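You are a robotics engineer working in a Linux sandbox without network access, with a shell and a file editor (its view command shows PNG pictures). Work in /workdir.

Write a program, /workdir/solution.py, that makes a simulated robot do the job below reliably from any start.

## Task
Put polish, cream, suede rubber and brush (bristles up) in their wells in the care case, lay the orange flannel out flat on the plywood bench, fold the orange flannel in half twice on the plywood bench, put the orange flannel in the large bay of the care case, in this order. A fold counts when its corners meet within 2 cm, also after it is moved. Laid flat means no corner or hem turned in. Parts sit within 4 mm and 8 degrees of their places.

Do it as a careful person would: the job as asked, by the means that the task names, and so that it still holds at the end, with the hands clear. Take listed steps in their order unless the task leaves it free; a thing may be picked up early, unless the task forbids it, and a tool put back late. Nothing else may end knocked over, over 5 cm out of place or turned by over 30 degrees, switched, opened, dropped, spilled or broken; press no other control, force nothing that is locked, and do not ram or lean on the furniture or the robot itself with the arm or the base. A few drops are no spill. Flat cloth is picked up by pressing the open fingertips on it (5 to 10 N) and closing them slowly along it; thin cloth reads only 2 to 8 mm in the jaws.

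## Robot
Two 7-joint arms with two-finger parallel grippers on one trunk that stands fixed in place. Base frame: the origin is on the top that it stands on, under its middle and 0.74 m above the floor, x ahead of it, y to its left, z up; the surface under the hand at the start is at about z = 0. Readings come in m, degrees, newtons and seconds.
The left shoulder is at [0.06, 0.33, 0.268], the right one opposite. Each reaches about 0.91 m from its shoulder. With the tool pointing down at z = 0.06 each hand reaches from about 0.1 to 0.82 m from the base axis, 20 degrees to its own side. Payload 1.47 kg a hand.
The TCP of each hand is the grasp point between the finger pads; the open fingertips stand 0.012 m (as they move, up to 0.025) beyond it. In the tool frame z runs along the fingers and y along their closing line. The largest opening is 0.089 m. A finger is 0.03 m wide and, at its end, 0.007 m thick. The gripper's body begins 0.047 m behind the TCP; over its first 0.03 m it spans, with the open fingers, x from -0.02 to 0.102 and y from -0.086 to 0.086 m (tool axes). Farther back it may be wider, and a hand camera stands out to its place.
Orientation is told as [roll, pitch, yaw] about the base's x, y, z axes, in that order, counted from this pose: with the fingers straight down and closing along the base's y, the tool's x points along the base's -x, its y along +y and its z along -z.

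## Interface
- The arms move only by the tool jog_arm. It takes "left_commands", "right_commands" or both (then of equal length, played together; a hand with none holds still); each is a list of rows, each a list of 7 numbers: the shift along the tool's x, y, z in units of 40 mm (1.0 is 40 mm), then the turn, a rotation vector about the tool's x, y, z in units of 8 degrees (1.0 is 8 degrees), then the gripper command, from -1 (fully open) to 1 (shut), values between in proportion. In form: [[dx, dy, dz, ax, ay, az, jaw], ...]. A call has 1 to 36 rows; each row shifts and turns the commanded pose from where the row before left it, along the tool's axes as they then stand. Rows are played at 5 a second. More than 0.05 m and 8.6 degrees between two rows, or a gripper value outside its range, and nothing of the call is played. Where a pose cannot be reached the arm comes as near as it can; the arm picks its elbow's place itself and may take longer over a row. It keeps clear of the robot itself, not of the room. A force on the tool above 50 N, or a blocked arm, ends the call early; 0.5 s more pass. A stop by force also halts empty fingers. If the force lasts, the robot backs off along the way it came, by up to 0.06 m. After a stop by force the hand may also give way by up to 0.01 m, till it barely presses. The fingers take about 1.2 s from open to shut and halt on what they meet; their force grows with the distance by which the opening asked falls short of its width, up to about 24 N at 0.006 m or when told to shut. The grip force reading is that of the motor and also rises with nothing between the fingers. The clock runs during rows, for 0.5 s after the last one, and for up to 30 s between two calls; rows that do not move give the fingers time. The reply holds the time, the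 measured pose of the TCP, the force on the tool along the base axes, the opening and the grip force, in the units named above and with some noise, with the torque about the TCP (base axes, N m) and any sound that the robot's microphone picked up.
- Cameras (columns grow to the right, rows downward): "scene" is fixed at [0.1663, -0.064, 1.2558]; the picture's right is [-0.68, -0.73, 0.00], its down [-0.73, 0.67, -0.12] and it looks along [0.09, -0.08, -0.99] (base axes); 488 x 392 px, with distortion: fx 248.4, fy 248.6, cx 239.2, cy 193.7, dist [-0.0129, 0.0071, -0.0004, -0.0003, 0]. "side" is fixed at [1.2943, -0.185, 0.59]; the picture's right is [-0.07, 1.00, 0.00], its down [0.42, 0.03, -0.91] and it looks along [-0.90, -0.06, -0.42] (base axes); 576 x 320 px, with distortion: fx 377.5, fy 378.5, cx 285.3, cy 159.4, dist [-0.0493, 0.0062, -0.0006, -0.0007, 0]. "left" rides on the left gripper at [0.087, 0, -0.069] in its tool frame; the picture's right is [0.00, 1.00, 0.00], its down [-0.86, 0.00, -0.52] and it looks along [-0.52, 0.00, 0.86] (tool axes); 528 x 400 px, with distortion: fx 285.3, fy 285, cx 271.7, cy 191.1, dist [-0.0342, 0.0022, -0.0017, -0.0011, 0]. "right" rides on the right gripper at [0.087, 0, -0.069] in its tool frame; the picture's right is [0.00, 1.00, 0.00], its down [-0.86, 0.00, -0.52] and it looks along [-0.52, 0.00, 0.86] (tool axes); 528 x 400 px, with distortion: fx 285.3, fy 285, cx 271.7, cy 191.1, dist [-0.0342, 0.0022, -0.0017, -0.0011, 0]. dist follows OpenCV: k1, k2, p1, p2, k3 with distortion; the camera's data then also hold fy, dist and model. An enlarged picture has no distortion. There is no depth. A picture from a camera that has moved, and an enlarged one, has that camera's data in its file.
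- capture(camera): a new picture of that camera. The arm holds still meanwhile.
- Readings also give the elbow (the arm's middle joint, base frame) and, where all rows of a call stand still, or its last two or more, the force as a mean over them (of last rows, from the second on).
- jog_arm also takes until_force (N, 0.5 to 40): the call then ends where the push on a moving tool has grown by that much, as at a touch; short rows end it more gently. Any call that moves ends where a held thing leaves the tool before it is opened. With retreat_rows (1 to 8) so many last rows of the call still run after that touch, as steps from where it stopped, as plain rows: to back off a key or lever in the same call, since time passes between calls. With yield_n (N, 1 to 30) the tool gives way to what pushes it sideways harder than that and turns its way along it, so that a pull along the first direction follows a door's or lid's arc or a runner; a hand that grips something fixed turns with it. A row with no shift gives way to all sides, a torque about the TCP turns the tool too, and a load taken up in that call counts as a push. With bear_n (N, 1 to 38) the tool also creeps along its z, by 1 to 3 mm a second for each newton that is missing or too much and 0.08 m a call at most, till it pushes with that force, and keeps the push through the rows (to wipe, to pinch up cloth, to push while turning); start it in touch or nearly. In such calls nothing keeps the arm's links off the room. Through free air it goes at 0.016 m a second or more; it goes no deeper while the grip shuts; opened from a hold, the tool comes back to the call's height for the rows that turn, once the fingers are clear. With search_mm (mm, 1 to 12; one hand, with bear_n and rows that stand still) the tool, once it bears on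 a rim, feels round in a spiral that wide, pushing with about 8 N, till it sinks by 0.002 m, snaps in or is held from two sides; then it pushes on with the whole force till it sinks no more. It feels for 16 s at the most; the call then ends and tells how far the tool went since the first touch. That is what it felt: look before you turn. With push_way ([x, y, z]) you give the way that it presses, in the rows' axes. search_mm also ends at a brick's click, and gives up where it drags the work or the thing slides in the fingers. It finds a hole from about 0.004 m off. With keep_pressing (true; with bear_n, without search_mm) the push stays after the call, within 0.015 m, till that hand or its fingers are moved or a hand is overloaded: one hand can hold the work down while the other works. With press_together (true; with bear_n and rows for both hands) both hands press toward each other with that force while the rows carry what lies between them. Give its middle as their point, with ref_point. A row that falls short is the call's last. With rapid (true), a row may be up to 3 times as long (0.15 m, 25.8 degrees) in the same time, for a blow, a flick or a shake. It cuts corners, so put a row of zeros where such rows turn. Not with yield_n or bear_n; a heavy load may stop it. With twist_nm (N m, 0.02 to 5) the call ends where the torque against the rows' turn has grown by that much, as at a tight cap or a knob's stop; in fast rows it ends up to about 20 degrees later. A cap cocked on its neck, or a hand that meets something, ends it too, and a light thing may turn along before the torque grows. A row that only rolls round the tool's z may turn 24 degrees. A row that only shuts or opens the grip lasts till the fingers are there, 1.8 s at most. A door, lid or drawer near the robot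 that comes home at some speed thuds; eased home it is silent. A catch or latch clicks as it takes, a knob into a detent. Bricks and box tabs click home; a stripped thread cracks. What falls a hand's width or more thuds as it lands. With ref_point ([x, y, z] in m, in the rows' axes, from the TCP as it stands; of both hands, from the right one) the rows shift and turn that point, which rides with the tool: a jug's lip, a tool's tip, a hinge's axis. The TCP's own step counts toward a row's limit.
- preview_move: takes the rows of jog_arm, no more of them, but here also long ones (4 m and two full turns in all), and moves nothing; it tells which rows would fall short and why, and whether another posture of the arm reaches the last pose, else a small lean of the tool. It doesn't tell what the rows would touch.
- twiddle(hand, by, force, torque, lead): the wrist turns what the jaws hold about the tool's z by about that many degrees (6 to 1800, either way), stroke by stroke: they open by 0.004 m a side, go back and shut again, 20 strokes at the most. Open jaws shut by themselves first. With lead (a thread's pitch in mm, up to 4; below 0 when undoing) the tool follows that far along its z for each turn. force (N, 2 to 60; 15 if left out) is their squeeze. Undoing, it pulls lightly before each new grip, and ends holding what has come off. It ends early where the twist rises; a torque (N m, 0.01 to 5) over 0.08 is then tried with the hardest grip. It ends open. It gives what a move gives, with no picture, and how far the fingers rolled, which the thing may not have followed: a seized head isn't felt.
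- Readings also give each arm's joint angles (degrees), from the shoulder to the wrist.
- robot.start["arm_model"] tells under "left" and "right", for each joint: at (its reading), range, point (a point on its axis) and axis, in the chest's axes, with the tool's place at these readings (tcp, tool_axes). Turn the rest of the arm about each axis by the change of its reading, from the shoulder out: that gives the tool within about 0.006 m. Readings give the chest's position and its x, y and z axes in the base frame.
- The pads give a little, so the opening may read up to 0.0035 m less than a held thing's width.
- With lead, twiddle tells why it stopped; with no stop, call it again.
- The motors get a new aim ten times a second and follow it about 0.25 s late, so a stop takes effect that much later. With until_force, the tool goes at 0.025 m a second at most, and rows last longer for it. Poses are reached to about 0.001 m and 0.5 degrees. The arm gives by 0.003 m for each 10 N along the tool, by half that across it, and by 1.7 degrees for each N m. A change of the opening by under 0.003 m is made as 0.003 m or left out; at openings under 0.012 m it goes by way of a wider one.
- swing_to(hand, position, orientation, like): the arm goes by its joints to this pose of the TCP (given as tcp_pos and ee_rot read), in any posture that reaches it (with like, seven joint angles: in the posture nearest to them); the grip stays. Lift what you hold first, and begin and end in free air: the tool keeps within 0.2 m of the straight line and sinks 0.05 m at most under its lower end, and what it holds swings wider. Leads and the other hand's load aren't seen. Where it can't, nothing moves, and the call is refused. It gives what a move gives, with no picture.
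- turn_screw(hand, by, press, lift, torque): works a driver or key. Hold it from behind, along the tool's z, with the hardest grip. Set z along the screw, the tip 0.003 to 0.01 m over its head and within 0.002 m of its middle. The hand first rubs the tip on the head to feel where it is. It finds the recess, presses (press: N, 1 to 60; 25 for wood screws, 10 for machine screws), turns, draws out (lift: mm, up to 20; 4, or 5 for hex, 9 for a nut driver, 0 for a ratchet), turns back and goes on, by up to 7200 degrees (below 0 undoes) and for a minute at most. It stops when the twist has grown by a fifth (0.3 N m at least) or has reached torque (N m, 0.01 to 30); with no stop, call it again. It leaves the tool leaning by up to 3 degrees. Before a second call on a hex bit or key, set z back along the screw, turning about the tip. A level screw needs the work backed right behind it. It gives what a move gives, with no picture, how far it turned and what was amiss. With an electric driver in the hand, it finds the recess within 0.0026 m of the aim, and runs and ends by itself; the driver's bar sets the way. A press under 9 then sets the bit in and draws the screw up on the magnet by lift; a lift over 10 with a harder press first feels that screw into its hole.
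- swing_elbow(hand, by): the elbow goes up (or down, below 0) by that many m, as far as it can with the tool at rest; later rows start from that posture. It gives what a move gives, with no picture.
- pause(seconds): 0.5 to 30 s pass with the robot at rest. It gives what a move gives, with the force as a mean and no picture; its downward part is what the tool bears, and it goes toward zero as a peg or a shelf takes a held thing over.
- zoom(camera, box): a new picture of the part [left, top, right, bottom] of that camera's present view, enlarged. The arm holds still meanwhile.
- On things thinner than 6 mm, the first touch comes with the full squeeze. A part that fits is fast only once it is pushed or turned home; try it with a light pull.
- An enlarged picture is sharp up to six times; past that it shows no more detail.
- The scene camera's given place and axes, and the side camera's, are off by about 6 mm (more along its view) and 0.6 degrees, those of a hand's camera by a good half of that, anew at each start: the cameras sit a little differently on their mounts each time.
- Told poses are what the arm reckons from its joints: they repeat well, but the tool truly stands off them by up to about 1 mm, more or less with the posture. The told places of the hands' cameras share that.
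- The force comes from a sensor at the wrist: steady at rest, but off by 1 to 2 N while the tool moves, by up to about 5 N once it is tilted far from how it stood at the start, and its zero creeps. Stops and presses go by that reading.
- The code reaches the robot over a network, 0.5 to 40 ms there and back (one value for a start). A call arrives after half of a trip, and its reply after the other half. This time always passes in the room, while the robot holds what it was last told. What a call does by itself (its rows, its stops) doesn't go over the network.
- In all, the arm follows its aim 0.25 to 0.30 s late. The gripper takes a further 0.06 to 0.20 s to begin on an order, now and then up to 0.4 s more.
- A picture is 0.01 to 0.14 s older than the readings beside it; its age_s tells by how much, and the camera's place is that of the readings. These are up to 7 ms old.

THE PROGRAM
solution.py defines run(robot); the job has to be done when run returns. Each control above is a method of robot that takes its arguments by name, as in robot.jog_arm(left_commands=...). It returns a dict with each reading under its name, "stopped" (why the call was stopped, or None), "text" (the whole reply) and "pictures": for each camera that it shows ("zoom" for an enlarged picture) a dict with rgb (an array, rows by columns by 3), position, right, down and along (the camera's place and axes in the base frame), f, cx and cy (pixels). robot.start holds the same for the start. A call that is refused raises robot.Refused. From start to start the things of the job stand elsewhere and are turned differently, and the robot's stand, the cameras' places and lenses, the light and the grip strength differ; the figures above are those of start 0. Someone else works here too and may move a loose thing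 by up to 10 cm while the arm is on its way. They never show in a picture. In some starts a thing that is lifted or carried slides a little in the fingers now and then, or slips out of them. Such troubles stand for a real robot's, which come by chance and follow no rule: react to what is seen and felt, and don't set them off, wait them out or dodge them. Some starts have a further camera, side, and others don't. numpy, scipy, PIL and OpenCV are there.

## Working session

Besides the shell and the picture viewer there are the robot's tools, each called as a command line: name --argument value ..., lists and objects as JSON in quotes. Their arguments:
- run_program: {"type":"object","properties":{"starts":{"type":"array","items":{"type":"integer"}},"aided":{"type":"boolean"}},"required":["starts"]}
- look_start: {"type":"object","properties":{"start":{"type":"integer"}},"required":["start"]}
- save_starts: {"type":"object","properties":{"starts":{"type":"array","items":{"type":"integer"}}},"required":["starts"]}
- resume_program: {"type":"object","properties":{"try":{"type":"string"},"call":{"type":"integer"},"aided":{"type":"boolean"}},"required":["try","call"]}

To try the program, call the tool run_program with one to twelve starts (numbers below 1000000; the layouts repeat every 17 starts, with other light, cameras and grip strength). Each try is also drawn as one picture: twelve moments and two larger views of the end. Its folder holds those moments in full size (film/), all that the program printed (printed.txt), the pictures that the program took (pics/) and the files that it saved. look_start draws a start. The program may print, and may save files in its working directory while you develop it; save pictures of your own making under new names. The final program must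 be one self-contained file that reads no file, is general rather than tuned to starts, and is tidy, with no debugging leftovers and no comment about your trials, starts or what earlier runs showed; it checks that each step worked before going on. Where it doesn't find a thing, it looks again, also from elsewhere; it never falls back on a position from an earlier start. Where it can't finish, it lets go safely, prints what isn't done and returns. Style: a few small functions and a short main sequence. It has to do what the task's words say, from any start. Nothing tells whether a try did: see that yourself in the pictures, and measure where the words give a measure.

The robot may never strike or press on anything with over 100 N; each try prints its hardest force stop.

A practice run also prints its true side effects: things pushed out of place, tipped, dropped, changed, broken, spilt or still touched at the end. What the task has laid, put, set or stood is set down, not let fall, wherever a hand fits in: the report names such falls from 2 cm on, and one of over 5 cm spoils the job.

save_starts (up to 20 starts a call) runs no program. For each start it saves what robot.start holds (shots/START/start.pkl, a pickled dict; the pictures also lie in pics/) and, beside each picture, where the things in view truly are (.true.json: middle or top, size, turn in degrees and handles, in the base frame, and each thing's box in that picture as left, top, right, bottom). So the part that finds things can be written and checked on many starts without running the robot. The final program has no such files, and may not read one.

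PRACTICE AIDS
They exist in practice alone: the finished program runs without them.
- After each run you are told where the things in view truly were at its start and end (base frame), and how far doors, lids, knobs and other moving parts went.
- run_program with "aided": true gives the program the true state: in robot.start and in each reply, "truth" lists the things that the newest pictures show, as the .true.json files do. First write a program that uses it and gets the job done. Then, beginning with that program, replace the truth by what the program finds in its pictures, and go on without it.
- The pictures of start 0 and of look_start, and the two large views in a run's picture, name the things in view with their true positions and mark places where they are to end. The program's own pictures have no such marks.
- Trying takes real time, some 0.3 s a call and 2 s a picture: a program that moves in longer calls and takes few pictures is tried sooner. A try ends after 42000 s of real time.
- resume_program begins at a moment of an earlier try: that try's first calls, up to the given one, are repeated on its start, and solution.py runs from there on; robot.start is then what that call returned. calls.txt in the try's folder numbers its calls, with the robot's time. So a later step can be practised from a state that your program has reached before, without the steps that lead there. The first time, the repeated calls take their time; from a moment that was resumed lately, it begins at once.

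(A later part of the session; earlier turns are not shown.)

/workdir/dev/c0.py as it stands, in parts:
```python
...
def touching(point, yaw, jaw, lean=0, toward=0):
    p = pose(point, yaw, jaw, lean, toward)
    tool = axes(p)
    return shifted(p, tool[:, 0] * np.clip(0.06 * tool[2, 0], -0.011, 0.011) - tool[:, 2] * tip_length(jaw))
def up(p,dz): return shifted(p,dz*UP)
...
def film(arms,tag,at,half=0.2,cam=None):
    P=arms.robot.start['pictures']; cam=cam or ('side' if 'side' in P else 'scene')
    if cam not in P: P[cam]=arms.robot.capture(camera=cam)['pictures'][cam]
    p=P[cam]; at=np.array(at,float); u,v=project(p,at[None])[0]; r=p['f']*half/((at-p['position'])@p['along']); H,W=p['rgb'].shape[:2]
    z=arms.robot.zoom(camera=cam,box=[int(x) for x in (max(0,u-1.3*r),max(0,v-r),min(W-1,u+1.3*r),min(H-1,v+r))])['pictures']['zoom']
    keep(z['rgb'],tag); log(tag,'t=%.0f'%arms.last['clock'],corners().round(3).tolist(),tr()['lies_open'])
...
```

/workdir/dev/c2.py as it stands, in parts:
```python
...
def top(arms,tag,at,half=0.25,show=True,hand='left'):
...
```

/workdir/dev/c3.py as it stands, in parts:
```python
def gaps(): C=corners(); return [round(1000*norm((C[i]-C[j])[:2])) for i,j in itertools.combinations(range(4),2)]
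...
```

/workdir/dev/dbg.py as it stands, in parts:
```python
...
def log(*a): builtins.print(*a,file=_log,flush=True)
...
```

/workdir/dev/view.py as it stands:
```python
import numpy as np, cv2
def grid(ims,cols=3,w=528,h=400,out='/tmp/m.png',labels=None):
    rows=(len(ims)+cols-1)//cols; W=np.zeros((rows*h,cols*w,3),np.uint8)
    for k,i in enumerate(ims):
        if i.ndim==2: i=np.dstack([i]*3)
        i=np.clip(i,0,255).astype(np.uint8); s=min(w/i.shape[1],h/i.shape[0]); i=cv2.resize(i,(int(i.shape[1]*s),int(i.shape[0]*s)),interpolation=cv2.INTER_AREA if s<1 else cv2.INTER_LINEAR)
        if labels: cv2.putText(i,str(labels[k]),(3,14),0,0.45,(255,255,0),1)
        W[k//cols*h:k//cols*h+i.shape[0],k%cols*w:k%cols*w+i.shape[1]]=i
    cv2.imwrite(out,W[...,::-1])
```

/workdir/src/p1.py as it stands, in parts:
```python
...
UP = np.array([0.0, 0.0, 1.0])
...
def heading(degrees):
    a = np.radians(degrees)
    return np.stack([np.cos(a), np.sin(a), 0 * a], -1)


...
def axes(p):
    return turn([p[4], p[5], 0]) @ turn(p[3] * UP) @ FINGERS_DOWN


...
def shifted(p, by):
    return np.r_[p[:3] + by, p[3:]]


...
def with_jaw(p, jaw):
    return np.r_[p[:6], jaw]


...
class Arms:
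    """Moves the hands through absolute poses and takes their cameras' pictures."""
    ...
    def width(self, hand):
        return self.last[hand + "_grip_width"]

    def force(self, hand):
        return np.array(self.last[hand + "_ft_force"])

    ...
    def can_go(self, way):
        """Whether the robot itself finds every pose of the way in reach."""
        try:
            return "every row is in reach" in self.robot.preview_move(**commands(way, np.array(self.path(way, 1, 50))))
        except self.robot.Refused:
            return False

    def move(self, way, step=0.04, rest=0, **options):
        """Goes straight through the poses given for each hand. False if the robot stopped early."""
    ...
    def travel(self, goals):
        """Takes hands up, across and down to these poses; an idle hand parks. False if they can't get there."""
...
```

```bash
cd /workdir; cat src/p1.py src/p2.py
```

```text
"""Packs the boot-care case: the four parts into their wells, then the flannel is laid flat,
folded twice and put in the large bay.

A pose is [x, y, z, yaw, lean about x, lean about y, jaw opening] in metres and degrees.
Its yaw is not wrapped, so it also tells how far the wrist is wound.
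"""
import itertools

import cv2
import numpy as np
from scipy import ndimage
from scipy.optimize import least_squares
from scipy.spatial.transform import Rotation

SIDE = {"left": 1, "right": -1}
OPEN = 0.0887
UP = np.array([0.0, 0.0, 1.0])
FINGERS_DOWN = np.diag([-1.0, 1.0, -1.0])


class Unfinished(Exception):
    """A step could not be done."""


# ---------------------------------------------------------------- geometry

def norm(v):
    return np.linalg.norm(v, axis=-1)


def unit(v):
    return np.asarray(v, float) / np.maximum(norm(v), 1e-12)[..., None]


def heading(degrees):
    a = np.radians(degrees)
    return np.stack([np.cos(a), np.sin(a), 0 * a], -1)


def bearing(v):
    return np.degrees(np.arctan2(v[1], v[0]))


def wrap(angle, period=360):
    return (angle + period / 2) % period - period / 2


def turn(vector):
    """Rotation matrix of a rotation vector in degrees."""
    return cv2.Rodrigues(np.radians(np.array(vector, float)))[0]


def pose(xyz, yaw, jaw=OPEN, lean=0, toward=0):
    """The fingers point `lean` degrees off the vertical, toward that bearing."""
    return np.array([*xyz, yaw, *(lean * heading(toward - 90))[:2], jaw], float)


def axes(p):
    return turn([p[4], p[5], 0]) @ turn(p[3] * UP) @ FINGERS_DOWN


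def pose_of(xyz, tool, jaw):
    hinge = np.cross(-UP, tool[:, 2])
    lean = unit(hinge) * np.degrees(np.arctan2(norm(hinge), -tool[2, 2]))
    return np.array([*xyz, bearing(turn(-lean) @ -tool[:, 0]), *lean[:2], jaw])


def shifted(p, by):
    return np.r_[p[:3] + by, p[3:]]


def drawn_back(p, by):
    return shifted(p, -by * axes(p)[:, 2])


def with_jaw(p, jaw):
    return np.r_[p[:6], jaw]


def tip_length(jaw):
    """How far the fingertips stand beyond the TCP."""
    return np.interp(jaw, [0, .018, .036, .053, .071, OPEN], [.0248, .0256, .0249, .0226, .0189, .0124])


# ---------------------------------------------------------------- room for the arms

UPPER_ARM, FOREARM = 0.2977, 0.3512
JOINT_LIMITS = np.array([[-120, -38, -175, 10, -150, 12, -168], [120, 110, 175, 176, 150, 170, 168]])  # off the wall
HAND_BALLS = np.array([
    [0, 0, .005, .022], [0, .035, -.04, .035], [0, -.035, -.04, .035], [0, .015, -.09, .045],
    [0, -.015, -.09, .045], [.091, 0, -.083, .024], [.055, 0, -.11, .015], [-.04, 0, -.103, .028],
    [0, 0, -.15, .045], [0, 0, -.2, .045], [0, 0, -.255, .058]])
POST_BALLS = np.array([[x, y, z, radius]
                       for x, y, radius, top in ((.06, .33, .06, .3), (.06, -.33, .06, .3), (0, 0, .055, .7))
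                       for z in np.arange(.02, top, .04)])


def posture(hand, p):
    """The joint angles for a pose with the elbow straight up, and the places of wrist, elbow and shoulder."""
    side, tool = SIDE[hand], axes(p)
    shoulder, along = np.array([0.06, 0.33 * side, 0.268]), tool[:, 2]
    heel = p[:3] - 0.247 * along
    forearm = unit((heel - shoulder) * [1, 1, 0]) - 0.5 * UP
    for _ in range(5):
        out = unit(forearm - forearm @ along * along)
        wrist = heel - 0.076 * out
        span, u = norm(wrist - shoulder), unit(wrist - shoulder)
        v = unit(UP - u[2] * u)
        foot = np.clip((UPPER_ARM**2 + span**2 - FOREARM**2) / (2 * span), -UPPER_ARM, UPPER_ARM)
        upper = foot * u + np.sqrt(UPPER_ARM**2 - foot**2) * v
        line = unit(wrist - shoulder - upper)
        forearm = unit(line + 0.226 * (line @ v * u - line @ u * v))
    outward, across = heading(bearing(u)), heading(bearing(u) + 90)
    guess = p[3] - bearing(heel - shoulder) - 180 * side
    joints = [-side * bearing(u), bearing([upper[2], upper @ outward]) - 10.2, 0,
              22.95 + np.degrees(np.arccos(np.clip(unit(upper) @ line, -1, 1))),
              side * bearing([along @ np.cross(across, forearm), -along @ across]),
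              np.degrees(np.arccos(forearm @ along)), side * (guess + wrap(bearing(out @ tool) - guess))]
    return np.array(joints), wrist, shoulder + upper, shoulder


def arm_balls(hand, p):
    """Balls (x, y, z, radius) that cover hand and arm, and the margin to the arm's own limits."""
    joints, wrist, elbow, shoulder = posture(hand, p)
    arm = np.r_[np.linspace(wrist, elbow, 5), np.linspace(elbow, shoulder, 4)[1:]]
    balls = np.r_[np.c_[p[:3] + HAND_BALLS[:, :3] @ axes(p).T, HAND_BALLS[:, 3]], np.c_[arm, [0.06] * 8]]
    slack = min((joints - JOINT_LIMITS[0]).min(), (JOINT_LIMITS[1] - joints).min())
    return balls, min(0.002 * slack, 0.642 - norm(wrist - shoulder))


def gap(a, b):
    return (norm(a[:, None, :3] - b[None, :, :3]) - a[:, None, 3] - b[None, :, 3]).min()


def room(poses):
    """Smallest margin (m) of these hands' poses to joint limits, posts, bench and each other."""
    margins, bodies = [], []
    for hand, p in poses.items():
        balls, margin = arm_balls(hand, p)
        bodies.append(balls)
        margins += [margin, gap(balls[:-6], POST_BALLS), (balls[3:, 2] - balls[3:, 3]).min()]
    return min(margins + [gap(a, b) for a, b in itertools.combinations(bodies, 2)])


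def way_room(way, parts=3):
    """The same along the straight lines between each hand's poses."""
    paths = {hand: np.concatenate([np.linspace(a, b, parts + 1)[1:] for a, b in zip(poses, poses[1:])])
             for hand, poses in way.items()}
    return min(room(dict(zip(paths, poses))) for poses in zip(*paths.values()))


def wrist_yaws(hand, yaw, period=180):
    """The yaws a whole number of periods from this one that the wrist may have."""
    first = (SIDE[hand] * yaw + 60) % period - 60
    return SIDE[hand] * np.arange(first, 400, period)


# ---------------------------------------------------------------- the arms

PARK = {"left": pose([0.42, 0.48, 0.22], 180), "right": pose([0.27, -0.69, 0.2], -220)}
TRAVEL_HEIGHT = 0.135


def lifted(p):
    return shifted(p, UP * max(0, TRAVEL_HEIGHT - p[2]))



def row(a, b):
    """The jog_arm row from pose a to pose b."""
    tool = axes(a)
    spin = Rotation.from_matrix(tool.T @ axes(b)).as_rotvec(degrees=True)
    return np.r_[tool.T @ (b[:3] - a[:3]) / 0.04, spin / 8, np.clip(1 - 2 * b[6] / OPEN, -1, 1)].tolist()


def commands(hands, path):
    """The rows of each hand along a path of (step, hand, pose)."""
    return {hand + "_commands": [row(a, b) for a, b in zip(path[:, i], path[1:, i])] for i, hand in enumerate(hands)}


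class Arms:
    """Moves the hands through absolute poses and takes their cameras' pictures."""

    def __init__(self, robot):
        self.robot, self.last, self.at, self.holding = robot, robot.start, {}, set()
        self.mount = {hand: np.zeros(6) for hand in SIDE}
        self.cast = {hand: np.zeros(3) for hand in SIDE}
        for hand in SIDE:
            self.at[hand] = self.measured(hand, min(OPEN, self.width(hand)))

    def measured(self, hand, jaw):
        tool = Rotation.from_euler("xyz", self.last[hand + "_ee_rot"], degrees=True).as_matrix()
        p = pose_of(self.last[hand + "_tcp_pos"], tool @ FINGERS_DOWN, jaw)
        p[3] += 360 * SIDE[hand] * round((self.last[hand + "_joint angles"][6] - posture(hand, p)[0][6]) / 360)
        return p

    def width(self, hand):
        return self.last[hand + "_grip_width"]

    def force(self, hand):
        return np.array(self.last[hand + "_ft_force"])

    def path(self, way, step, degrees):
        """Both hands' poses in even steps from where they are through the poses of the way."""
        path = [np.array([self.at[hand] for hand in way])]
        for goal in np.stack([np.atleast_2d(poses) for poses in way.values()], 1):
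            change = goal - path[-1]
            count = np.ceil(max(norm(change[:, :3]).max() / step, norm(change[:, 3:6]).max() / degrees, 1))
            path += list(np.linspace(path[-1], goal, int(count) + 1)[1:])
        return path

    def can_go(self, way):
        """Whether the robot itself finds every pose of the way in reach."""
        try:
            return "every row is in reach" in self.robot.preview_move(**commands(way, np.array(self.path(way, 1, 50))))
        except self.robot.Refused:
            return False

    def move(self, way, step=0.04, rest=0, **options):
        """Goes straight through the poses given for each hand. False if the robot stopped early."""
        path = self.path(way, step, 7.5)
        path = np.array(path + [path[-1]] * rest)
        for first in range(0, len(path) - 1, 36):
            piece = path[first:first + 37]
            self.last = self.robot.jog_arm(**commands(way, piece), **options)
            stopped = self.last["stopped"]
            if stopped:
                break
        if not (stopped or options) and any(norm(aim[:3] - self.last[hand + "_tcp_pos"]) > 0.003
                                            for hand, aim in zip(way, piece[-1])):
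            self.last = self.robot.pause(seconds=1.0)
        for hand, aim in zip(way, piece[-1]):
            self.at[hand] = self.measured(hand, aim[6])
        return not stopped

    def feel(self, hand, force, radius_mm):
        """Bears down on a rim and feels round for the hole."""
        p = self.at[hand]
        self.last = self.robot.jog_arm(**{hand + "_commands": [row(p, p)] * 3}, bear_n=force, search_mm=radius_mm,
                                       push_way=(-axes(p)[2]).tolist())
        self.at[hand] = self.measured(hand, p[6])

    def is_at(self, hand, p):
        return norm((self.at[hand] - p)[:3]) < 0.008 and norm((self.at[hand] - p)[3:6]) < 5

    def swing(self, hand, p):
        """Takes a hand through free air to a pose, with the elbow up. False if it does not get there."""
        if not self.is_at(hand, p):
            angles = Rotation.from_matrix(axes(p) @ FINGERS_DOWN).as_euler("xyz", degrees=True)
            try:
                self.last = self.robot.swing_to(hand=hand, position=p[:3].tolist(), orientation=angles.tolist(),
                                                like=posture(hand, p)[0].tolist())
            except self.robot.Refused:
                return False
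            self.at[hand] = self.measured(hand, self.at[hand][6])
        return self.is_at(hand, p)

    def travel(self, goals):
        """Takes hands up, across and down to these poses; an idle hand parks. False if they can't get there."""
        free = [hand for hand in SIDE if hand not in self.holding]
        low = {hand: lifted(self.at[hand]) for hand in free if self.at[hand][2] < TRAVEL_HEIGHT - 0.01}
        if low and not self.move(low):
            return False
        above = [(hand, PARK[hand]) for hand in free if hand not in goals] + [(h, lifted(p)) for h, p in goals.items()]
        for stops in [above] + [list(PARK.items()) + above] * (len(goals) == 2):
            if all(self.swing(hand, p) for hand, p in stops):
                rest = {hand: p for hand, p in goals.items() if p[2] < TRAVEL_HEIGHT or p[6] != self.at[hand][6]}
                return not rest or self.can_go(rest) and self.move(rest)
        return False

    def picture(self, hand, at=None, half=0.1):
        """A picture from a hand's camera, enlarged to `half` metres round the point `at` if given."""
        if at is None:
            picture = self.robot.capture(camera=hand)["pictures"][hand]
        else:
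            tool, whole = axes(self.at[hand]), self.robot.start["pictures"].get(hand)
            whole = whole or self.picture(hand)
            seen = (at - eye(self.at[hand])) @ tool @ EYE_AXES
            middle = whole["f"] * seen[:2] / seen[2] + [whole["cx"], whole["cy"]]
            size = np.array(whole["rgb"].shape[1::-1])
            reach = size / 2 * min(1, whole["f"] * half / seen[2] / (size[1] / 2))
            middle = np.clip(middle, reach, size - reach)
            box = np.r_[middle - reach, middle + reach].round().astype(int).tolist()
            picture = self.robot.zoom(camera=hand, box=box)["pictures"]["zoom"]
        return dict(remounted(picture, self.mount[hand]), cast=self.cast[hand])


# ---------------------------------------------------------------- cameras

EYE = np.array([0.087, 0, -0.069])
EYE_AXES = np.array([[0, -0.857, -0.515], [1, 0, 0], [0, -0.515, 0.857]])


def eye(p):
    return p[:3] + axes(p) @ EYE


def remounted(picture, error):
    """The picture with its camera shifted (m) and turned (degrees) along its own axes."""
    frame = np.c_[picture["right"], picture["down"], picture["along"]]
    right, down, along = (frame @ turn(error[3:])).T
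    return dict(picture, position=picture["position"] + frame @ error[:3], right=right, down=down, along=along)


def lens(picture):
    matrix = [[picture["f"], 0, picture["cx"]], [0, picture.get("fy", picture["f"]), picture["cy"]], [0, 0, 1]]
    return np.array(matrix, float), np.array(picture.get("dist", np.zeros(5)), float)


def project(picture, points):
    matrix, (k1, k2, p1, p2, k3) = lens(picture)
    offset = points - picture["position"]
    depth = np.maximum(offset @ picture["along"], 1e-3)
    x, y = offset @ picture["right"] / depth, offset @ picture["down"] / depth
    r = np.minimum(x * x + y * y, 2.5)
    bent = [x * k + 2 * p1 * x * y + p2 * (r + 2 * x * x), y * k + p1 * (r + 2 * y * y) + 2 * p2 * x * y]
    return np.stack(bent, -1) * np.diag(matrix)[:2] + matrix[:2, 2]


def on_plane(picture, pixels, z):
    """Where the rays through these pixels meet the level plane at height z."""
    pixels = np.asarray(pixels, float)
    flat = cv2.undistortPoints(pixels.reshape(-1, 1, 2), *lens(picture)).reshape(pixels.shape)
    rays = flat[..., :1] * picture["right"] + flat[..., 1:] * picture["down"] + picture["along"]
    return picture["position"] + rays * (z - picture["position"][2]) / np.minimum(rays[..., 2:], -1e-3)


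def colours(picture, blur=1.2):
    """Per pixel: log(red/green), log(green/blue) and log(green), less the camera's colour cast."""
    logs = np.log(cv2.GaussianBlur(picture["rgb"].astype("f4"), (0, 0), blur) + 4)
    red, green, blue = np.moveaxis(logs, -1, 0)
    return np.stack([red - green, green - blue, green]) - picture["cast"][:, None, None].astype("f4")


def from_above(picture, middle, half, pitch):
    """The picture as a map of the level square round `middle`, and each map pixel's place."""
    steps = np.arange(-half, half, pitch)
    places = middle + np.dstack([*np.meshgrid(steps, steps), np.zeros((len(steps),) * 2)])
    pixels = project(picture, places).astype("f4")
    return dict(picture, rgb=cv2.remap(picture["rgb"], pixels, None, cv2.INTER_LINEAR)), places


def smoothed(mask, close, clear):
    """The mask without gaps narrower than `close` pixels and specks narrower than `clear`."""
    for operation, size in ((cv2.MORPH_CLOSE, close), (cv2.MORPH_OPEN, clear)):
        disc = cv2.getStructuringElement(cv2.MORPH_ELLIPSE, (int(size) | 1,) * 2)
        mask = cv2.morphologyEx(mask.astype("u1"), operation, disc)
    return mask > 0


def blobs(mask, least=30):
    """The mask's connected pieces, largest first."""
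    labels, count = ndimage.label(mask)
    sizes = np.bincount(labels.ravel(), minlength=count + 1)[1:]
    return [labels == i + 1 for i in np.argsort(-sizes)[:8] if sizes[i] >= least]


def border(mask):
    """The outer edge of a mask's largest piece as an index, in order round it."""
    contours, _ = cv2.findContours(mask.astype("u1"), cv2.RETR_EXTERNAL, cv2.CHAIN_APPROX_NONE)
    return tuple(max(contours, key=len)[:, 0, ::-1].T)


def rectangle(points):
    """The rectangle that best fits an outline: (x, y, yaw of the long side) and its two sides."""
    def misfit(box):
        local = (points[:, :2] * 1000 - box[:2]) @ turn(box[2] * UP)[:2, :2]
        return (np.abs(local) - box[3:] / 2).max(1)

    centre, size, yaw = cv2.minAreaRect(points[:, :2].astype("f4") * 1000)
    x, y, yaw, *size = least_squares(misfit, np.r_[centre, yaw, size], loss="cauchy").x
    return np.array([x / 1000, y / 1000, wrap(yaw + 90 * (size[0] < size[1]), 180)]), np.sort(size)[::-1] / 1000


def view_pose(at, yaw, height, slant):
    """The camera looks at a point from this height, `slant` degrees off the vertical."""
    p = pose([0, 0, 0], yaw, OPEN, 20 - slant, yaw + 180)
    sight = heading(yaw) * np.tan(np.radians(slant)) - UP
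    return shifted(p, at - sight * height - axes(p) @ EYE)


def views(arms, at, height, half=None, hands=SIDE, slants=(-28, -15, 15, 28)):
    """Yields pictures of a point from one handy place after another, each well apart from the last."""
    options = [(hand, view_pose(at, yaw, height, slant))
               for hand in hands for yaw in wrist_yaws(hand, 0, 20) for slant in slants]
    options = [(min(0.04, room({**PARK, hand: p})), hand, p) for hand, p in options]
    options = [(margin + 0.2 * min(0, SIDE[hand] * p[1] + 0.08), hand, p) for margin, hand, p in options if margin > 0]
    while options:
        _, hand, p = max(options, key=lambda o: o[0] - 0.02 * norm((o[2] - arms.at[o[1]])[:3])
                         - 0.00005 * norm((o[2] - arms.at[o[1]])[3:6]))
        if arms.travel({hand: p}):
            yield arms.picture(hand, at if half else None, half)
            options = [o for o in options if norm(eye(o[2]) - eye(p)) > 0.45 * height]
        else:
            options = [o for o in options if o[1] != hand or norm((o[2] - p)[:3]) > 0.05 or abs(o[2][3] - p[3]) > 45]
```

```bash
cd /workdir; cat dev/c2.py dev/c3.py; cat dev/mk.sh dev/cs.sh dev/dbg.py
```

```text
PITCH=0.0008
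def cloth_map(picture,middle,half=0.25):
    plan,places=from_above(picture,np.r_[middle[:2],0.002],half,PITCH)
    rg,gb,light=colours(plan,1.0)
    mask=blobs(smoothed(rg>0.31,3,5),1500)
    mask=ndimage.binary_fill_holes(max(mask,key=lambda b:(b&(gb>0.5)).sum()))
    return mask,places,plan,np.clip(np.percentile(gb[mask],85)-gb,0,1)
def outline_of(mask,places):
    pts=places[border(mask)]; pts=ndimage.gaussian_filter1d(pts,1.0,axis=0,mode='wrap')
    if np.cross(pts,np.roll(pts,-1,0))[:,2].sum()<0: pts=pts[::-1]
    pts=np.r_[pts,pts[:1]]; s=np.r_[0,np.cumsum(norm(np.diff(pts,axis=0)))]; t=np.arange(0,s[-1],0.001)
    return np.stack([np.interp(t,s,c) for c in pts.T],1)
def line_fit(p):
    m=p.mean(0); d=np.linalg.svd(p-m,full_matrices=False)[2][0]; d=d*np.sign(d@(p[-1]-p[0]))
    return m,d,np.abs(np.cross(p-m,d)[:,2]).max()
def tips_of(mask,places,slope):
    o=outline_of(mask,places); inner=ndimage.binary_erosion(mask,iterations=3); P,S=places[inner],slope[inner]
    n=len(o); a,b=unit(o-np.roll(o,14,0)),unit(np.roll(o,-14,0)-o)
    bend=np.degrees(np.arctan2(np.cross(a,b)[:,2],(a*b).sum(1))); out=[]
    for i in np.flatnonzero((bend==ndimage.maximum_filter1d(bend,29,mode='wrap'))&(bend>45)):
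        sides=[o[(i+s*np.arange(330))%n] for s in (1,-1)]
        fits=[line_fit(p[4:30]) for p in sides]; (m1,d1,e1),(m2,d2,e2)=fits
        t=np.linalg.lstsq(np.c_[d1,-d2],m2-m1,rcond=None)[0]; x=m1+t[0]*d1; r=norm(P-o[i])
        out.append(dict(at=o[i],x=x,into=bearing(d1+d2),angle=np.degrees(np.arccos(d1@d2)),blunt=norm(o-x).min(),bent=max(e1,e2),slope=[S[r<d].mean() if (r<d).any() else 1 for d in (0.02,0.05)]))
    return out
def top(arms,tag,at,half=0.25,show=True,hand='left'):
    at=np.r_[at[:2],0]; other={h:(arms.at[h] if h in arms.holding else PARK[h]) for h in SIDE}
    opts=[view_pose(at-0.03*heading(y),y,0.44,s) for y in SIDE[hand]*np.array([90,180,270]) for s in (0,15,-15,25,-25)]
    opts.sort(key=lambda p:-min(0.02,room({**other,hand:p}))+0.0003*norm(p[4:6]+20*heading(p[3]-90)[:2])+0.00001*abs(p[3]-arms.at[hand][3]))
    assert any(arms.travel({hand:p}) for p in opts[:6])
    pic=arms.picture(hand,at,half)
    mask,pl,plan,slope=cloth_map(pic,at,half); im=plan['rgb'].copy(); C=corners(); T=tips_of(mask,pl,slope)
    px=lambda q:tuple(((q-pl[0,0])[:2]/PITCH).round().astype(int).tolist())
    Cs=on_plane(pic,project(pic,C),0.002)
    for i,k in enumerate(Cs): cv2.circle(im,px(k),4,(0,255,255),1); cv2.putText(im,str(i),px(k+0.005),0,0.6,(0,255,255),2)
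    for t in T:
        t['true']=int(np.argmin(norm(Cs-t['at']))) if norm(Cs-t['at']).min()<0.009 else None
        t['cost']=((t['angle']-90)/15)**2+(t['slope'][0]/0.1)**2+(t['slope'][1]/0.1)**2+(t['bent']/0.0015)**2
        cv2.line(im,px(t['at']),px(t['at']-0.012*heading(t['into'])),(255,255,255),1); cv2.putText(im,'%.0f'%t['cost'],px(t['at']-0.02*heading(t['into'])),0,0.6,(255,255,255),1)
    if show: keep(im,tag+' %.2f'%tr()['lies_open'])
    pickle.dump((pic,tr(),at),open('top_%s.pkl'%tag,'wb')); T.sort(key=lambda t:t['cost'])
    log(tag,'t=%.0f'%arms.last['clock'],'z',C[:,2].round(3).tolist(),tr()['lies_open'],'area %.2f'%(mask.sum()*PITCH**2/0.28**2),'sides',norm(C-np.roll(C,1,0)).round(3),[(t['true'],round(t['cost'])) for t in T[:5]])
    return C,T
def held_at(hand,point,yaw):
    out=(point-np.array([0.06,0.33*SIDE[hand],0]))*[1,1,0]; high=min(1,point[2]/0.25); r=norm(out)
    return touching(point,yaw,0,np.clip(190*(r-np.clip(r,0.25+0.14*high,0.66-0.16*high)),-40,40),bearing(out))
def pinches(hand,point,line,w=0.04):
    for y in wrist_yaws(hand,line+90):
        for lean in (0,12,-12,24,-24):
            p=touching(point*[1,1,0],y,w,lean,y)
            if room({hand:p})>0: yield abs(lean)*0.0006,p
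def release(arms,outs,w=0.035,force=4):
    arms.move({h:[with_jaw(shifted(arms.at[h],o*j/2),j) for j in [0,0,0,0.009,0.016,0.023,0.03,w,w]] for h,o in outs.items()},bear_n=force)
    arms.move({h:up(arms.at[h],0.05) for h in outs},step=0.015); arms.holding-=set(outs)
KPROF=[(-0.30,0.39),(-0.36,0.375),(-0.30,0.335),(-0.2,0.24),(-0.09,0.09),(-0.04,0.03),(0,0.012)]
def kite_way(hand,end,way,yaw): return [held_at(hand,end+s*heading(way)+z*UP,yaw) for s,z in KPROF]
PROF=[(-0.10,0.30),(-0.165,0.275),(-0.12,0.245),(-0.03,0.17),(0.05,0.07),(0.09,0.025),(0.115,0.003)]
def lay_way(hand,place,ahead,span,yaw): return [held_at(hand,place+[ahead*x,SIDE[hand]*span/2,z],yaw) for x,z in PROF]
D=0.027
G=dict(w=0.04,a=0.017,b=0.027,stride=0.007,force=7)
def gripped(arms,hands):
    return all(0.0013<arms.width(h)<0.0065 for h in hands)
def let_go(arms):
    if arms.holding:
        arms.move({h:np.r_[arms.at[h][:2],0.035,arms.at[h][3:]] for h in arms.holding},until_force=5)
        release(arms,{h:0*UP for h in arms.holding})
def take(arms,at,anyway=False):
    pinch(arms,at,G['force'],G['stride']); arms.holding|=set(at)
    if anyway or gripped(arms,at):
        if arms.move({h:up(arms.at[h],0.035) for h in at},step=0.01,rest=2) and all(arms.width(h)>0.0013 for h in at): return True
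        log('  lost',[arms.width(h) for h in at])
    return False
def kite(arms,t,end):
    plans=[]
    for cost,p in pinches('left',t['at']+D*heading(t['into']),t['into']):
        for ye in wrist_yaws('left',p[3]+270-t['into'],360):
            wy=[up(p,0.1),p,up(p,0.05),*kite_way('left',end,90,ye)]
            plans.append((min(0.02,way_room({'left':wy},2))-cost-0.00002*abs(ye-180),wy))
    for m,wy in sorted(plans,key=lambda p:-p[0])[:6]:
        if m>-0.012 and arms.travel({'left':wy[0]}) and arms.can_go({'left':wy[1:]}): break
    else: log('no kite plan'); return False
    return take(arms,{'left':wy[1]},t['cost']>4) and arms.move({'left':wy[3]},step=0.025,rest=3) and arms.move({'left':wy[4:]},step=0.02)
PROF=[(-0.10,0.325),(-0.15,0.285),(-0.155,0.25),(-0.10,0.215),(-0.03,0.16),(0.05,0.07),(0.085,0.025),(0.105,0.003)]
def spread(arms,T,place,tag,films=True):
    L,R=T['left']['at'],T['right']['at']; spin=wrap(90-bearing(L-R))
    ahead=1 if abs(wrap(T['right']['into']+spin))>90 else -1; opts={}; plans=[]
    for h,t in T.items():
        side=t['into']-45*ahead*SIDE[h]; hem=t['into']+45*ahead*SIDE[h]; d=wrap(90+90*ahead-side)
        P=[(0,arms.at[h])] if h in arms.holding else pinches(h,t['at']+G['a']*heading(hem)+G['b']*heading(side),side,G['w'])
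        opts[h]=[(c,[p if h in arms.holding else up(p,0.1),p,up(p,0.05),*lay_way(h,place,ahead,0.23,p[3]+d)]) for c,p in P]
    for (cl,l),(cr,r) in itertools.product(*opts.values()):
        wy=dict(zip(opts,(l,r))); plans.append((min(0.02,way_room(wy,2))-cl-cr,wy))
    free=[h for h in SIDE if h not in arms.holding]
    for m,wy in sorted(plans,key=lambda p:-p[0])[:4]:
        if m>-0.012 and arms.travel({h:wy[h][0] for h in free}) and arms.can_go({h:w[1:] for h,w in wy.items()}): break
    else: log('no plan',[round(p[0],3) for p in plans][:4]); return False
    yaw={h:wy[h][-1][3] for h in SIDE}; way=lambda d:{h:lay_way(h,place,ahead,d,yaw[h]) for h in SIDE}
    log(' plan',round(m,3),ahead,yaw,G)
    if not take(arms,{h:wy[h][1] for h in free}): let_go(arms); return True
    span=min(0.215,norm((arms.at['left']-arms.at['right'])[:2]))
    if not arms.move({h:[up(arms.at[h],0.03),way(span)[h][0]] for h in SIDE},step=0.025,rest=3): let_go(arms); return True
    d=stretch(arms,span,0.28)-0.004
    if films: film(arms,tag+' taut',[place[0]-ahead*0.1,place[1],0.16])
    arms.move({h:p[1:] for h,p in way(d).items()},step=0.02)
    if films: film(arms,tag+' down',[*place[:2],0.03],0.17)
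    release(arms,{h:np.array([ahead,0,0]) for h in SIDE},G['w'])
    return True
def is_pair(a,b):
    d=a['at']-b['at']; off=[wrap(a['into']-bearing(-d)),wrap(b['into']-bearing(d))]
    return 0.22<norm(d)<0.295 and off[0]*off[1]<0 and all(abs(abs(o)-45)<30 for o in off)
def flatten_once(arms,case,tag,T,films=False,prefer=0):
    place=np.array([case[0]-0.025,case[1]+0.35,0]); view=np.array([0.37,case[1]+0.385,0]); end=np.array([0.38,case[1]+0.545,0])
    pairs=[sorted(p,key=lambda t:-t['at'][1]) for p in itertools.combinations([t for t in T if t['cost']<6],2) if is_pair(*p) and abs(p[0]['at'][1]-p[1]['at'][1])>0.12]
    pairs.sort(key=lambda p:p[0]['cost']+p[1]['cost']+prefer*20*p[0]['at'][0])
    if any(spread(arms,dict(zip(SIDE,p)),place,tag,films) for p in pairs): return
    if kite(arms,T[0],end):
        C,T=top(arms,'k'+tag,view,hand='right'); A=dict(at=end+[0,D,0],into=270)
        any(spread(arms,{'left':A,'right':t},place,tag,films) for t in T if t['cost']<7 and 0.2<norm(t['at']-A['at'])<0.295 and abs(abs(wrap(t['into']-bearing(A['at']-t['at'])))-45)<30)
    let_go(arms)
def stretch(arms,d,most=0.3):
    f=lambda: (arms.force('right')[1]-arms.force('left')[1])/2
    f0=f(); s=''
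    while d<most:
        arms.move({h:shifted(arms.at[h],[0,SIDE[h]*0.003,0]) for h in SIDE},rest=2); d+=0.006; s+='%.3f/%.1f '%(d,f()-f0)
        if f()-f0>1.5: break
    log('  ',s[-50:],[arms.width(h) for h in SIDE]); return d
def gaps(): C=corners(); return [round(1000*norm((C[i]-C[j])[:2])) for i,j in itertools.combinations(range(4),2)]
def leaning(point,yaw,lean,toward): return touching(point,yaw,0,lean,toward)
FPROF=[(-0.10,0.175,0),(-0.15,0.165,0),(-0.145,0.135,0),(-0.105,0.11,10),(-0.05,0.05,25),(-0.02,0.02,30),(0,0.004,30)]
def drape_way(end,way,yaw,prof=FPROF): return [leaning(end+s*heading(way)+z*UP,yaw,l,way+180) for s,z,l in prof]
def slip_off(arms,hands,way,w=0.02):
    arms.move({h:with_jaw(arms.at[h],w) for h in hands},rest=2)
    arms.move({h:[drawn_back(arms.at[h],0.03),up(drawn_back(arms.at[h],0.03),0.03)] for h in hands},step=0.012); arms.holding-=set(hands)
def fold(arms,points,line,ends,way,tag,w=0.04,force=7,prof=FPROF,films=True):
    opts={h:[(c,[up(p,0.1),p,up(p,0.04),*drape_way(ends[h],way,p[3]+wrap(way-line,180),prof)]) for c,p in pinches(h,points[h],line,w)] for h in points}; plans=[]
    for combo in itertools.product(*opts.values()):
        wy={h:o[1] for h,o in zip(opts,combo)}; plans.append((min(0.02,way_room(wy,2))-sum(o[0] for o in combo),wy))
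    for m,wy in sorted(plans,key=lambda p:-p[0])[:4]:
        if m>-0.012 and arms.travel({h:wy[h][0] for h in wy}) and arms.can_go({h:x[1:] for h,x in wy.items()}): break
    else: log('no plan',[round(p[0],3) for p in plans][:4]); return False
    pinch(arms,{h:x[1] for h,x in wy.items()},force); arms.holding|=set(wy)
    arms.move({h:[up(arms.at[h],0.04),up(arms.at[h],0.17)] for h in wy},step=0.015,rest=3); mid=np.mean([arms.at[h][:3] for h in wy],0)
    log('  widths',[arms.width(h) for h in wy])
    if films: film(arms,tag+' up',mid-[0,0,0.1],0.15,'side')
    arms.move({h:x[3:] for h,x in wy.items()},step=0.015); mid=np.mean([arms.at[h][:3] for h in wy],0)
    if films: film(arms,tag+' down',mid,0.15,'side')
    slip_off(arms,list(wy),way); return True
#!/bin/bash
cd /workdir; cat src/p*.py dev/dbg.py "$@" > solution.py; python -c "import ast;ast.parse(open('solution.py').read())"
#!/bin/bash
# cs.sh RUN cols width : logs and montage of a cloth run
cd /workdir; for d in runs/$1_start*; do echo "== ${d##*_}"; sed 's/np.float64//g; s/np.int64//g' $d/log.txt | grep -v -E "${4:-^zzz}" | cut -c1-200; done
python - <<PY
import sys,glob,cv2; sys.path.insert(0,'dev')
from view import grid
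F=sorted(glob.glob('runs/$1_start*/f[0-9]*.jpg')); grid([cv2.imread(f)[...,::-1] for f in F],$2,$3,$3,labels=[f.split('_')[1][5:] for f in F])
PY
import builtins, pickle
np.set_printoptions(precision=4, suppress=True, linewidth=200)
_log=open('log.txt','w')
def log(*a): builtins.print(*a,file=_log,flush=True)
TRUTH={}
class Spy:
    def __init__(s,r):
        s.r=r; s.start=r.start; s.Refused=r.Refused; s.clock=0; TRUTH.update({t['name']:t for t in r.start.get('truth',[])})
    def __getattr__(s,n):
        def f(**kw):
            o=getattr(s.r,n)(**kw); TRUTH.update({t['name']:t for t in o.get('truth',[])}); s.clock=o.get('clock',s.clock)
            if o.get('stopped') and 'until_force' not in kw and 'search_mm' not in kw: log('  STOP t',s.clock,o['stopped'][:100],n,{k:v for k,v in kw.items() if 'commands' not in k},[o[h+'_joint angles'] for h in SIDE])
            if n=='swing_to' and np.abs(np.array(o[kw['hand']+'_joint angles'])-kw['like']).max()>15: log('  POSTURE',kw['hand'],np.round(kw['position'],2),np.round(kw['like']),o[kw['hand']+'_joint angles'])
            return o
        return f
_move=Arms.move
def _m(s,way,*a,**kw):
    ok=_move(s,way,*a,**kw)
    for h,w in way.items():
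        e=s.at[h]-np.atleast_2d(w)[-1]
        if ok and 'bear_n' not in kw and (norm(e[:3])>0.007 or norm(e[3:6])>2.5): log('  SHORT t',s.last['clock'],h,np.atleast_2d(w)[-1],e,s.last[h+'_joint angles'],s.last[h+'_ft_force'],s.last['text'][:200].split('clock')[0])
    return ok
Arms.move=_m
def traced(name,fmt):
    f=globals()[name]
    def g(*a,**k):
        r=f(*a,**k)
        try: log(name,'t=%.0f'%(ARMS[0].last['clock']),fmt(r,*a))
        except Exception as e: log(name,'fmt error',repr(e))
        return r
    globals()[name]=g
ARMS=[]
_init=Arms.__init__
def _i(s,r): _init(s,Spy(r)); ARMS.append(s)
Arms.__init__=_i
TN={'polish':'red polish tin','cream':'blue cream jar','rubber':'grey suede rubber','brush':'shoe brush'}
_on=outline_near
NF=[0]
def outline_near(name,picture,place,within):
    r=_on(name,picture,place,within)
    if r is None: NF[0]+=1; log('  no outline',name,NF[0]); pickle.dump((name,picture,place),open('fail%d.pkl'%NF[0],'wb'))
    return r
_tr=Arms.travel
def _t(s,goals,*a):
    r=_tr(s,goals,*a)
    if not r: log('  no travel t',s.last['clock'],{h:p[:6].round(2).tolist() for h,p in goals.items()})
    return r
Arms.travel=_t
def terr(n,m):
    t=TRUTH.get(TN[n]); return ((m-t['centre'])*1e3).round(1).tolist()+[t['tilt']] if t else None
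_feel=Arms.feel
def _f(s,h,*a): z=s.at[h].copy(); _feel(s,h,*a); log('  feel',((s.at[h]-z)[:3]*1e3).round(1),s.last['text'][:160].split('clock')[0].strip())
Arms.feel=_f
traced('measure_part',lambda r,a,n,p,c:(n,r and (r[0].round(3).tolist(),round(tilt(r[1][:,2])),terr(n,r[0]))))
traced('approach',lambda r,a,n,pl:'%s %s %s of %d'%(r[0],r[1][:6].round(2).tolist(),r[2][3:6].round(0),len(pl)))
traced('still_there',lambda r,p,n,pt:bool(r))
traced('case_still_at',lambda r,p,c:(r,r or pickle.dump((p,c),open('case%.0f.pkl'%ARMS[0].last['clock'],'wb'))))
traced('pick',lambda r,a,h,g,w:(r,a.width(h)))
_bo=back_off
def back_off(arms,hand,jaw): log('  release at',arms.at[hand][:3],arms.force(hand),arms.width(hand)); _bo(arms,hand,jaw)
```

resume_program --try "027_start0" --call 90 --aided true

```text
start 0: the program ran to its end; ended at 382 s after 108 calls; force stops 1, the hardest at 70 N; side effects: none; picture: runs/028_start0/film.png
truly, at the start (base frame, m): red polish tin middle [0.272, -0.315, 0.025], turned 90.0 degrees; blue cream jar middle [0.285, 0.074, 0.02], turned -176.0 degrees; shoe brush middle [0.247, -0.17, 0.028], turned 169.0 degrees; grey suede rubber middle [0.292, -0.058, 0.024], turned -130.0 degrees; orange flannel middle [0.347, 0.228, 0.019], its own corners [[0.432, 0.246, 0.001], [0.34, 0.307, 0.001], [0.243, 0.209, 0.011], [0.421, 0.149, 0.005]], 28% lying open; plywood bench top [0.202, -0.21, 0.0], turned 90.0 degrees; large bay of the care case top [0.442, -0.233, 0.017], turned 90.0 degrees; wooden care case middle [0.442, -0.16, 0.027], turned 90.0 degrees; care kit board middle [0.387, -0.16, 0.006], turned 90.0 degrees
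truly, at the end (base frame, m): red polish tin middle [0.272, -0.315, 0.025], turned 90.0 degrees; blue cream jar middle [0.232, 0.068, 0.02], turned 6.0 degrees; shoe brush middle [0.247, -0.17, 0.028], turned 169.0 degrees; grey suede rubber middle [0.292, -0.058, 0.024], turned -130.0 degrees; orange flannel middle [0.43, 0.197, 0.006], its own corners [[0.379, 0.052, 0.001], [0.374, 0.073, 0.001], [0.377, 0.348, 0.001], [0.341, 0.306, 0.001]], 45% lying open; plywood bench top [0.202, -0.21, 0.0], turned 90.0 degrees; large bay of the care case top [0.442, -0.233, 0.017], turned 90.0 degrees
truly, parts that move: far heel margin turns from 0 (shut) to 80 (open) degrees: 74.5 at the start, 74.5 to 74.5 on the way, 74.5 at the end; near waist margin turns from 0 (shut) to 80 (open) degrees: 75.9 at the start, 75.9 to 75.9 on the way, 75.9 at the end
```

```bash
cd /workdir; dev/cs.sh 028 4 400
```

```text
== start0
  SHORT t 190.5 left [  0.4139   0.1988   0.0719 180.199   -0.1979  -0.6007   0.    ] [-0.0035  0.0009 -0.0077  0.001   0.3979  0.6014  0.    ] [18.7, -0.2, 1.7, 148.3, -0.3, 31.9, 20.9] [0.2, 0.0, -0
F14 7.7 2.4 t=190 [[0.344, 0.074, 0.007], [0.342, 0.083, 0.001], [0.366, 0.35, 0.001], [0.34, 0.314, 0.001]] 0.44
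PROBE F14 0.0077 0.0024 True 0.0269
F25 w60 91.6 6.0 t=251 [[0.352, 0.09, 0.007], [0.349, 0.107, 0.001], [0.366, 0.337, 0.001], [0.345, 0.304, 0.001]] 0.39
PROBE F25 w60 0.0916 0.006 True -0.0183
  STOP t 252.2 stopped in row 3 (left hand): the force on the tool passed its limit at 70 N (the readings are from  jog_arm {} [[17.6, 7.3, 2.6, 147.9, 0.0, 24.1, 19.8], [-59.6, -8.2, -0.1, 130.7, 0.1
along a5 10.0 9.5 t=271 [[0.342, 0.088, 0.006], [0.341, 0.101, 0.001], [0.372, 0.36, 0.001], [0.34, 0.317, 0.001]] 0.44
PROBE along a5 0.01 0.0095 True 0.0275
perp inner still 3.2 3.2 t=288 [[0.343, 0.093, 0.012], [0.339, 0.111, 0.001], [0.361, 0.348, 0.001], [0.335, 0.3, 0.001]] 0.43
PROBE perp inner still 0.0032 0.0032 True 0.0299
perp sym 3.2 3.2 t=311 [[0.345, 0.082, 0.005], [0.34, 0.104, 0.001], [0.346, 0.346, 0.001], [0.342, 0.292, 0.035]] 0.44
PROBE perp sym 0.0032 0.0032 True 0.027
perp inner still w60 8.0 8.0 t=330 [[0.375, 0.089, 0.057], [0.386, 0.105, 0.05], [0.356, 0.348, 0.001], [0.325, 0.298, 0.001]] 0.42
PROBE perp inner still w60 0.008 0.008 True 0.0272
fold along 8.0 2.4 t=354 [[0.356, 0.09, 0.001], [0.355, 0.11, 0.001], [0.377, 0.342, 0.001], [0.341, 0.299, 0.001]] 0.41
PROBE fold along 0.008 0.0024 True 0.0272
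fold perp 2.4 2.4 t=373 [[0.359, 0.069, 0.001], [0.356, 0.09, 0.001], [0.377, 0.348, 0.001], [0.341, 0.306, 0.001]] 0.41
PROBE fold perp 0.0024 0.0024 True 0.0269
end t=382 z [0.001, 0.001, 0.001, 0.001] 0.45 area 0.51 sides [0.257 0.022 0.275 0.055] [(2, 0), (3, 1), (None, 1), (0, 1), (None, 9)]
```

View /tmp/m.png

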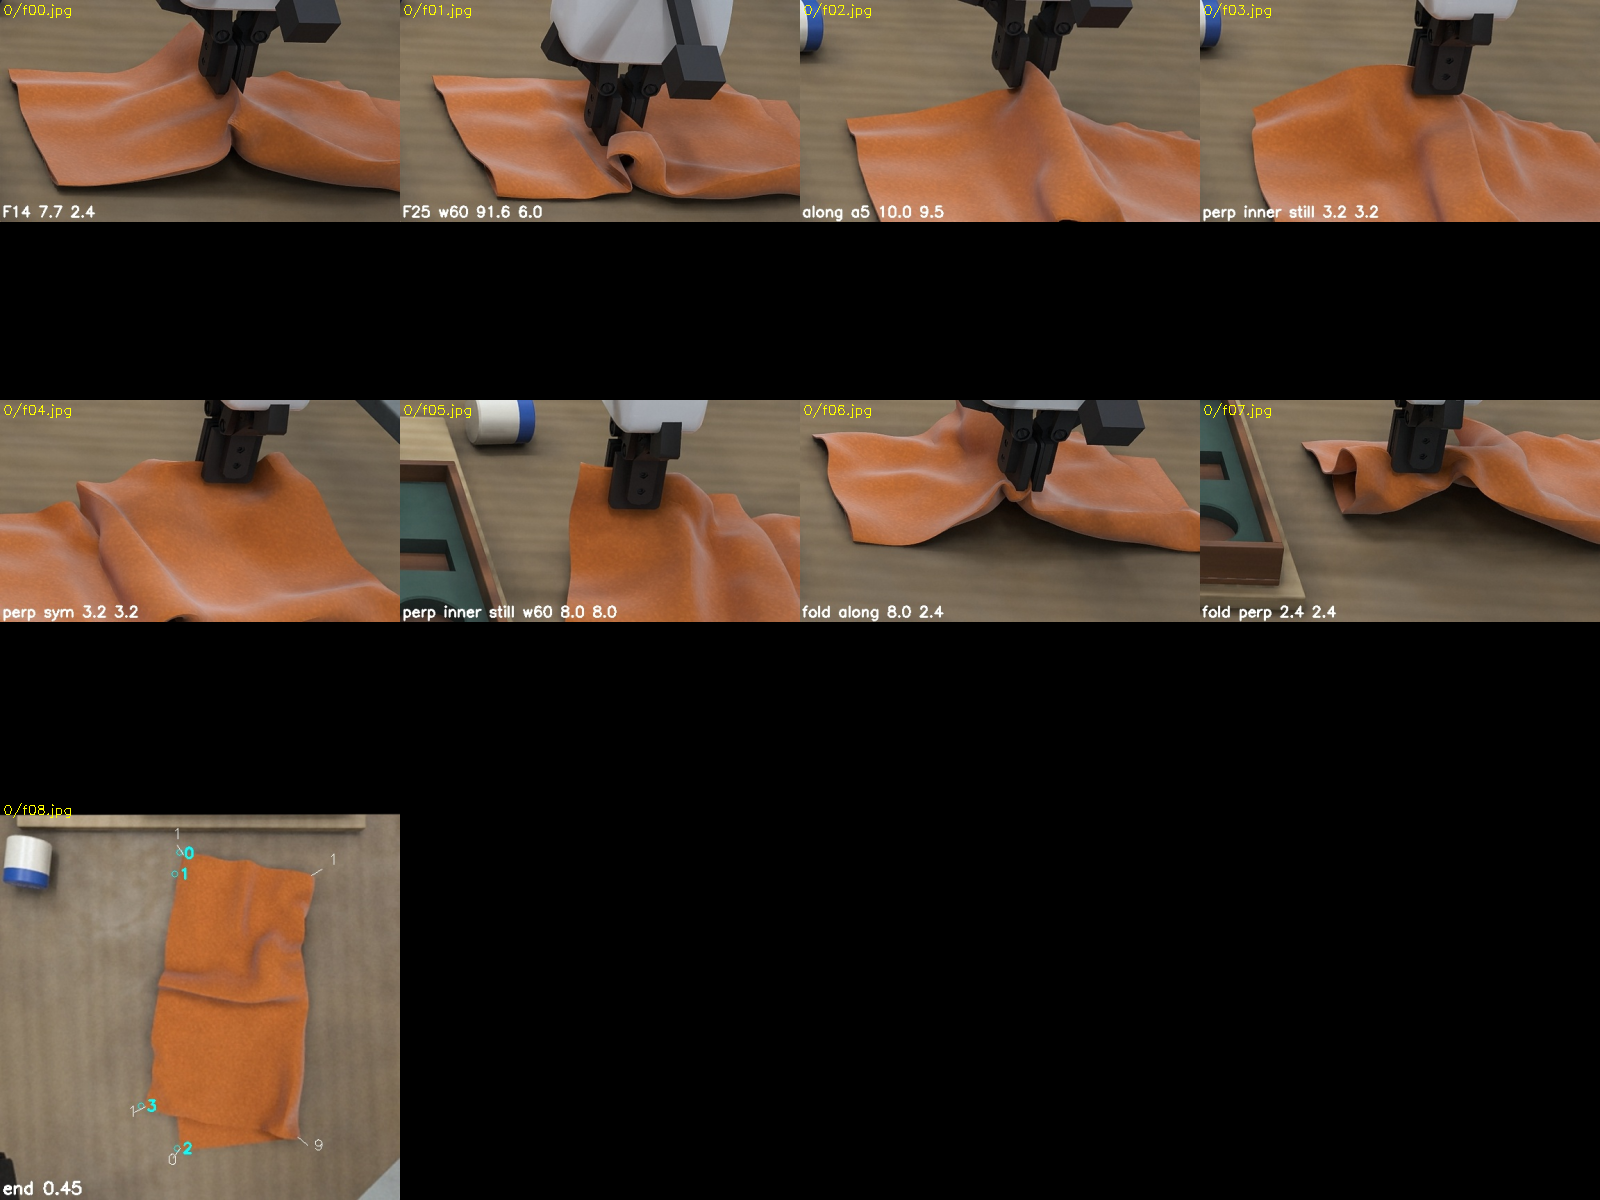

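```bash
cd /workdir; cat > dev/c4.py <<'EOF'
def finger_at(point,yaw,jaw,lean,toward,side):
    """Pose with the face corner of the finger on the `side` (+1: toward) at point."""
    p=touching(point,yaw,jaw,lean,toward); y=axes(p)[:,1]; y=y*np.sign(y@heading(toward))
    return shifted(p,-side*y*jaw/2)
def torque(arms,h): return np.array(arms.last[h+'_wrist_torque'])
def edge_pinch(arms,hand,hem,inward,yaw,depth,clear,thick,force=7,stride=0.005):
    w=depth+clear; pin=hem*[1,1,0]+depth*heading(inward)+thick*UP
    at=lambda j,dz=0: finger_at(pin+dz*UP,yaw,j,np.degrees(np.arcsin(min(0.2,(thick-0.0005)/(j+0.004)))),inward,1)
    assert arms.travel({hand:at(w,0.04)})
    arms.move({hand:at(w,0.014)},step=0.02); arms.move({hand:at(w,0.003)},step=0.006)
    arms.move({hand:[arms.at[hand]]*4},bear_n=force); dz=arms.at[hand][2]-at(w)[2]
    log('  pressed dz %.4f'%dz,arms.force(hand),torque(arms,hand),arms.width(hand))
    n=int(np.ceil((w-0.009)/stride)); J=list(np.linspace(w,0.009,n+1))
    arms.move({hand:[at(w,dz)]*2+[at(j,dz) for j in J]+[with_jaw(at(0.005,dz),0)]*3},bear_n=force)
    log('  pinched',arms.width(hand),arms.at[hand],arms.force(hand),torque(arms,hand)); arms.holding.add(hand)
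    return pin
FLIP=[(0.03,0.04,15),(0.25,0.075,0),(0.5,0.09,-20),(0.75,0.06,-35),(0.95,0.025,-40),(1,0.010,-40)]
def flip(arms,hand,pin,end,way,yaw,tag,prof=FLIP):
    P=[touching((pin+(end-pin)*s)*[1,1,0]+z*UP,yaw,0,l,way) for s,z,l in prof]; mid=(pin+end)/2+0.03*UP
    assert arms.can_go({hand:P})
    arms.move({hand:P[:1]},step=0.01,rest=2); film(arms,tag+' lift %.1f'%(arms.width(hand)*1e3),pin+0.02*UP,0.08,'side')
    arms.move({hand:P[1:3]},step=0.012,rest=2); film(arms,tag+' apex %.1f'%(arms.width(hand)*1e3),mid,0.12,'side')
    arms.move({hand:P[3:]},step=0.012,rest=2); film(arms,tag+' down',end+0.02*UP,0.08,'side')
    arms.move({hand:with_jaw(arms.at[hand],0.025)},rest=3); film(arms,tag+' open',end+0.02*UP,0.08,'side')
    q=shifted(arms.at[hand],0.045*heading(way)+0.008*UP)
    arms.move({hand:[q,up(q,0.04)]},step=0.008,rest=2); film(arms,tag+' off',mid-0.02*UP,0.12,'side'); arms.holding.discard(hand)
EOF
cat > dev/c1.py <<'EOF'
def run(robot):
    arms=Arms(robot); case=np.array([0.442,-0.16]); view=np.array([0.40,case[1]+0.36,0])
    arms.robot.capture(camera='scene'); C,T=top(arms,'start',view,0.2); log(C)
    hi=C[C[:,1]>0.2]; lo=C[C[:,1]<0.2]; x=C[:,0].mean()+0.06; depth=0.032
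    hem=np.array([x,hi[:,1].min(),0]); pin=edge_pinch(arms,'left',hem,270,180,depth,0.008+np.ptp(hi[:,1]),0.0024)
    film(arms,'pinch',pin,0.06,'side')
    flip(arms,'left',pin,np.array([x,lo[:,1].mean()+depth,0]),270,180,'f')
    C,T=top(arms,'end',view,0.2); log(C,gaps())
EOF
dev/mk.sh dev/c0.py dev/c2.py dev/c3.py dev/c4.py dev/c1.py
```

```text
(no output)
```

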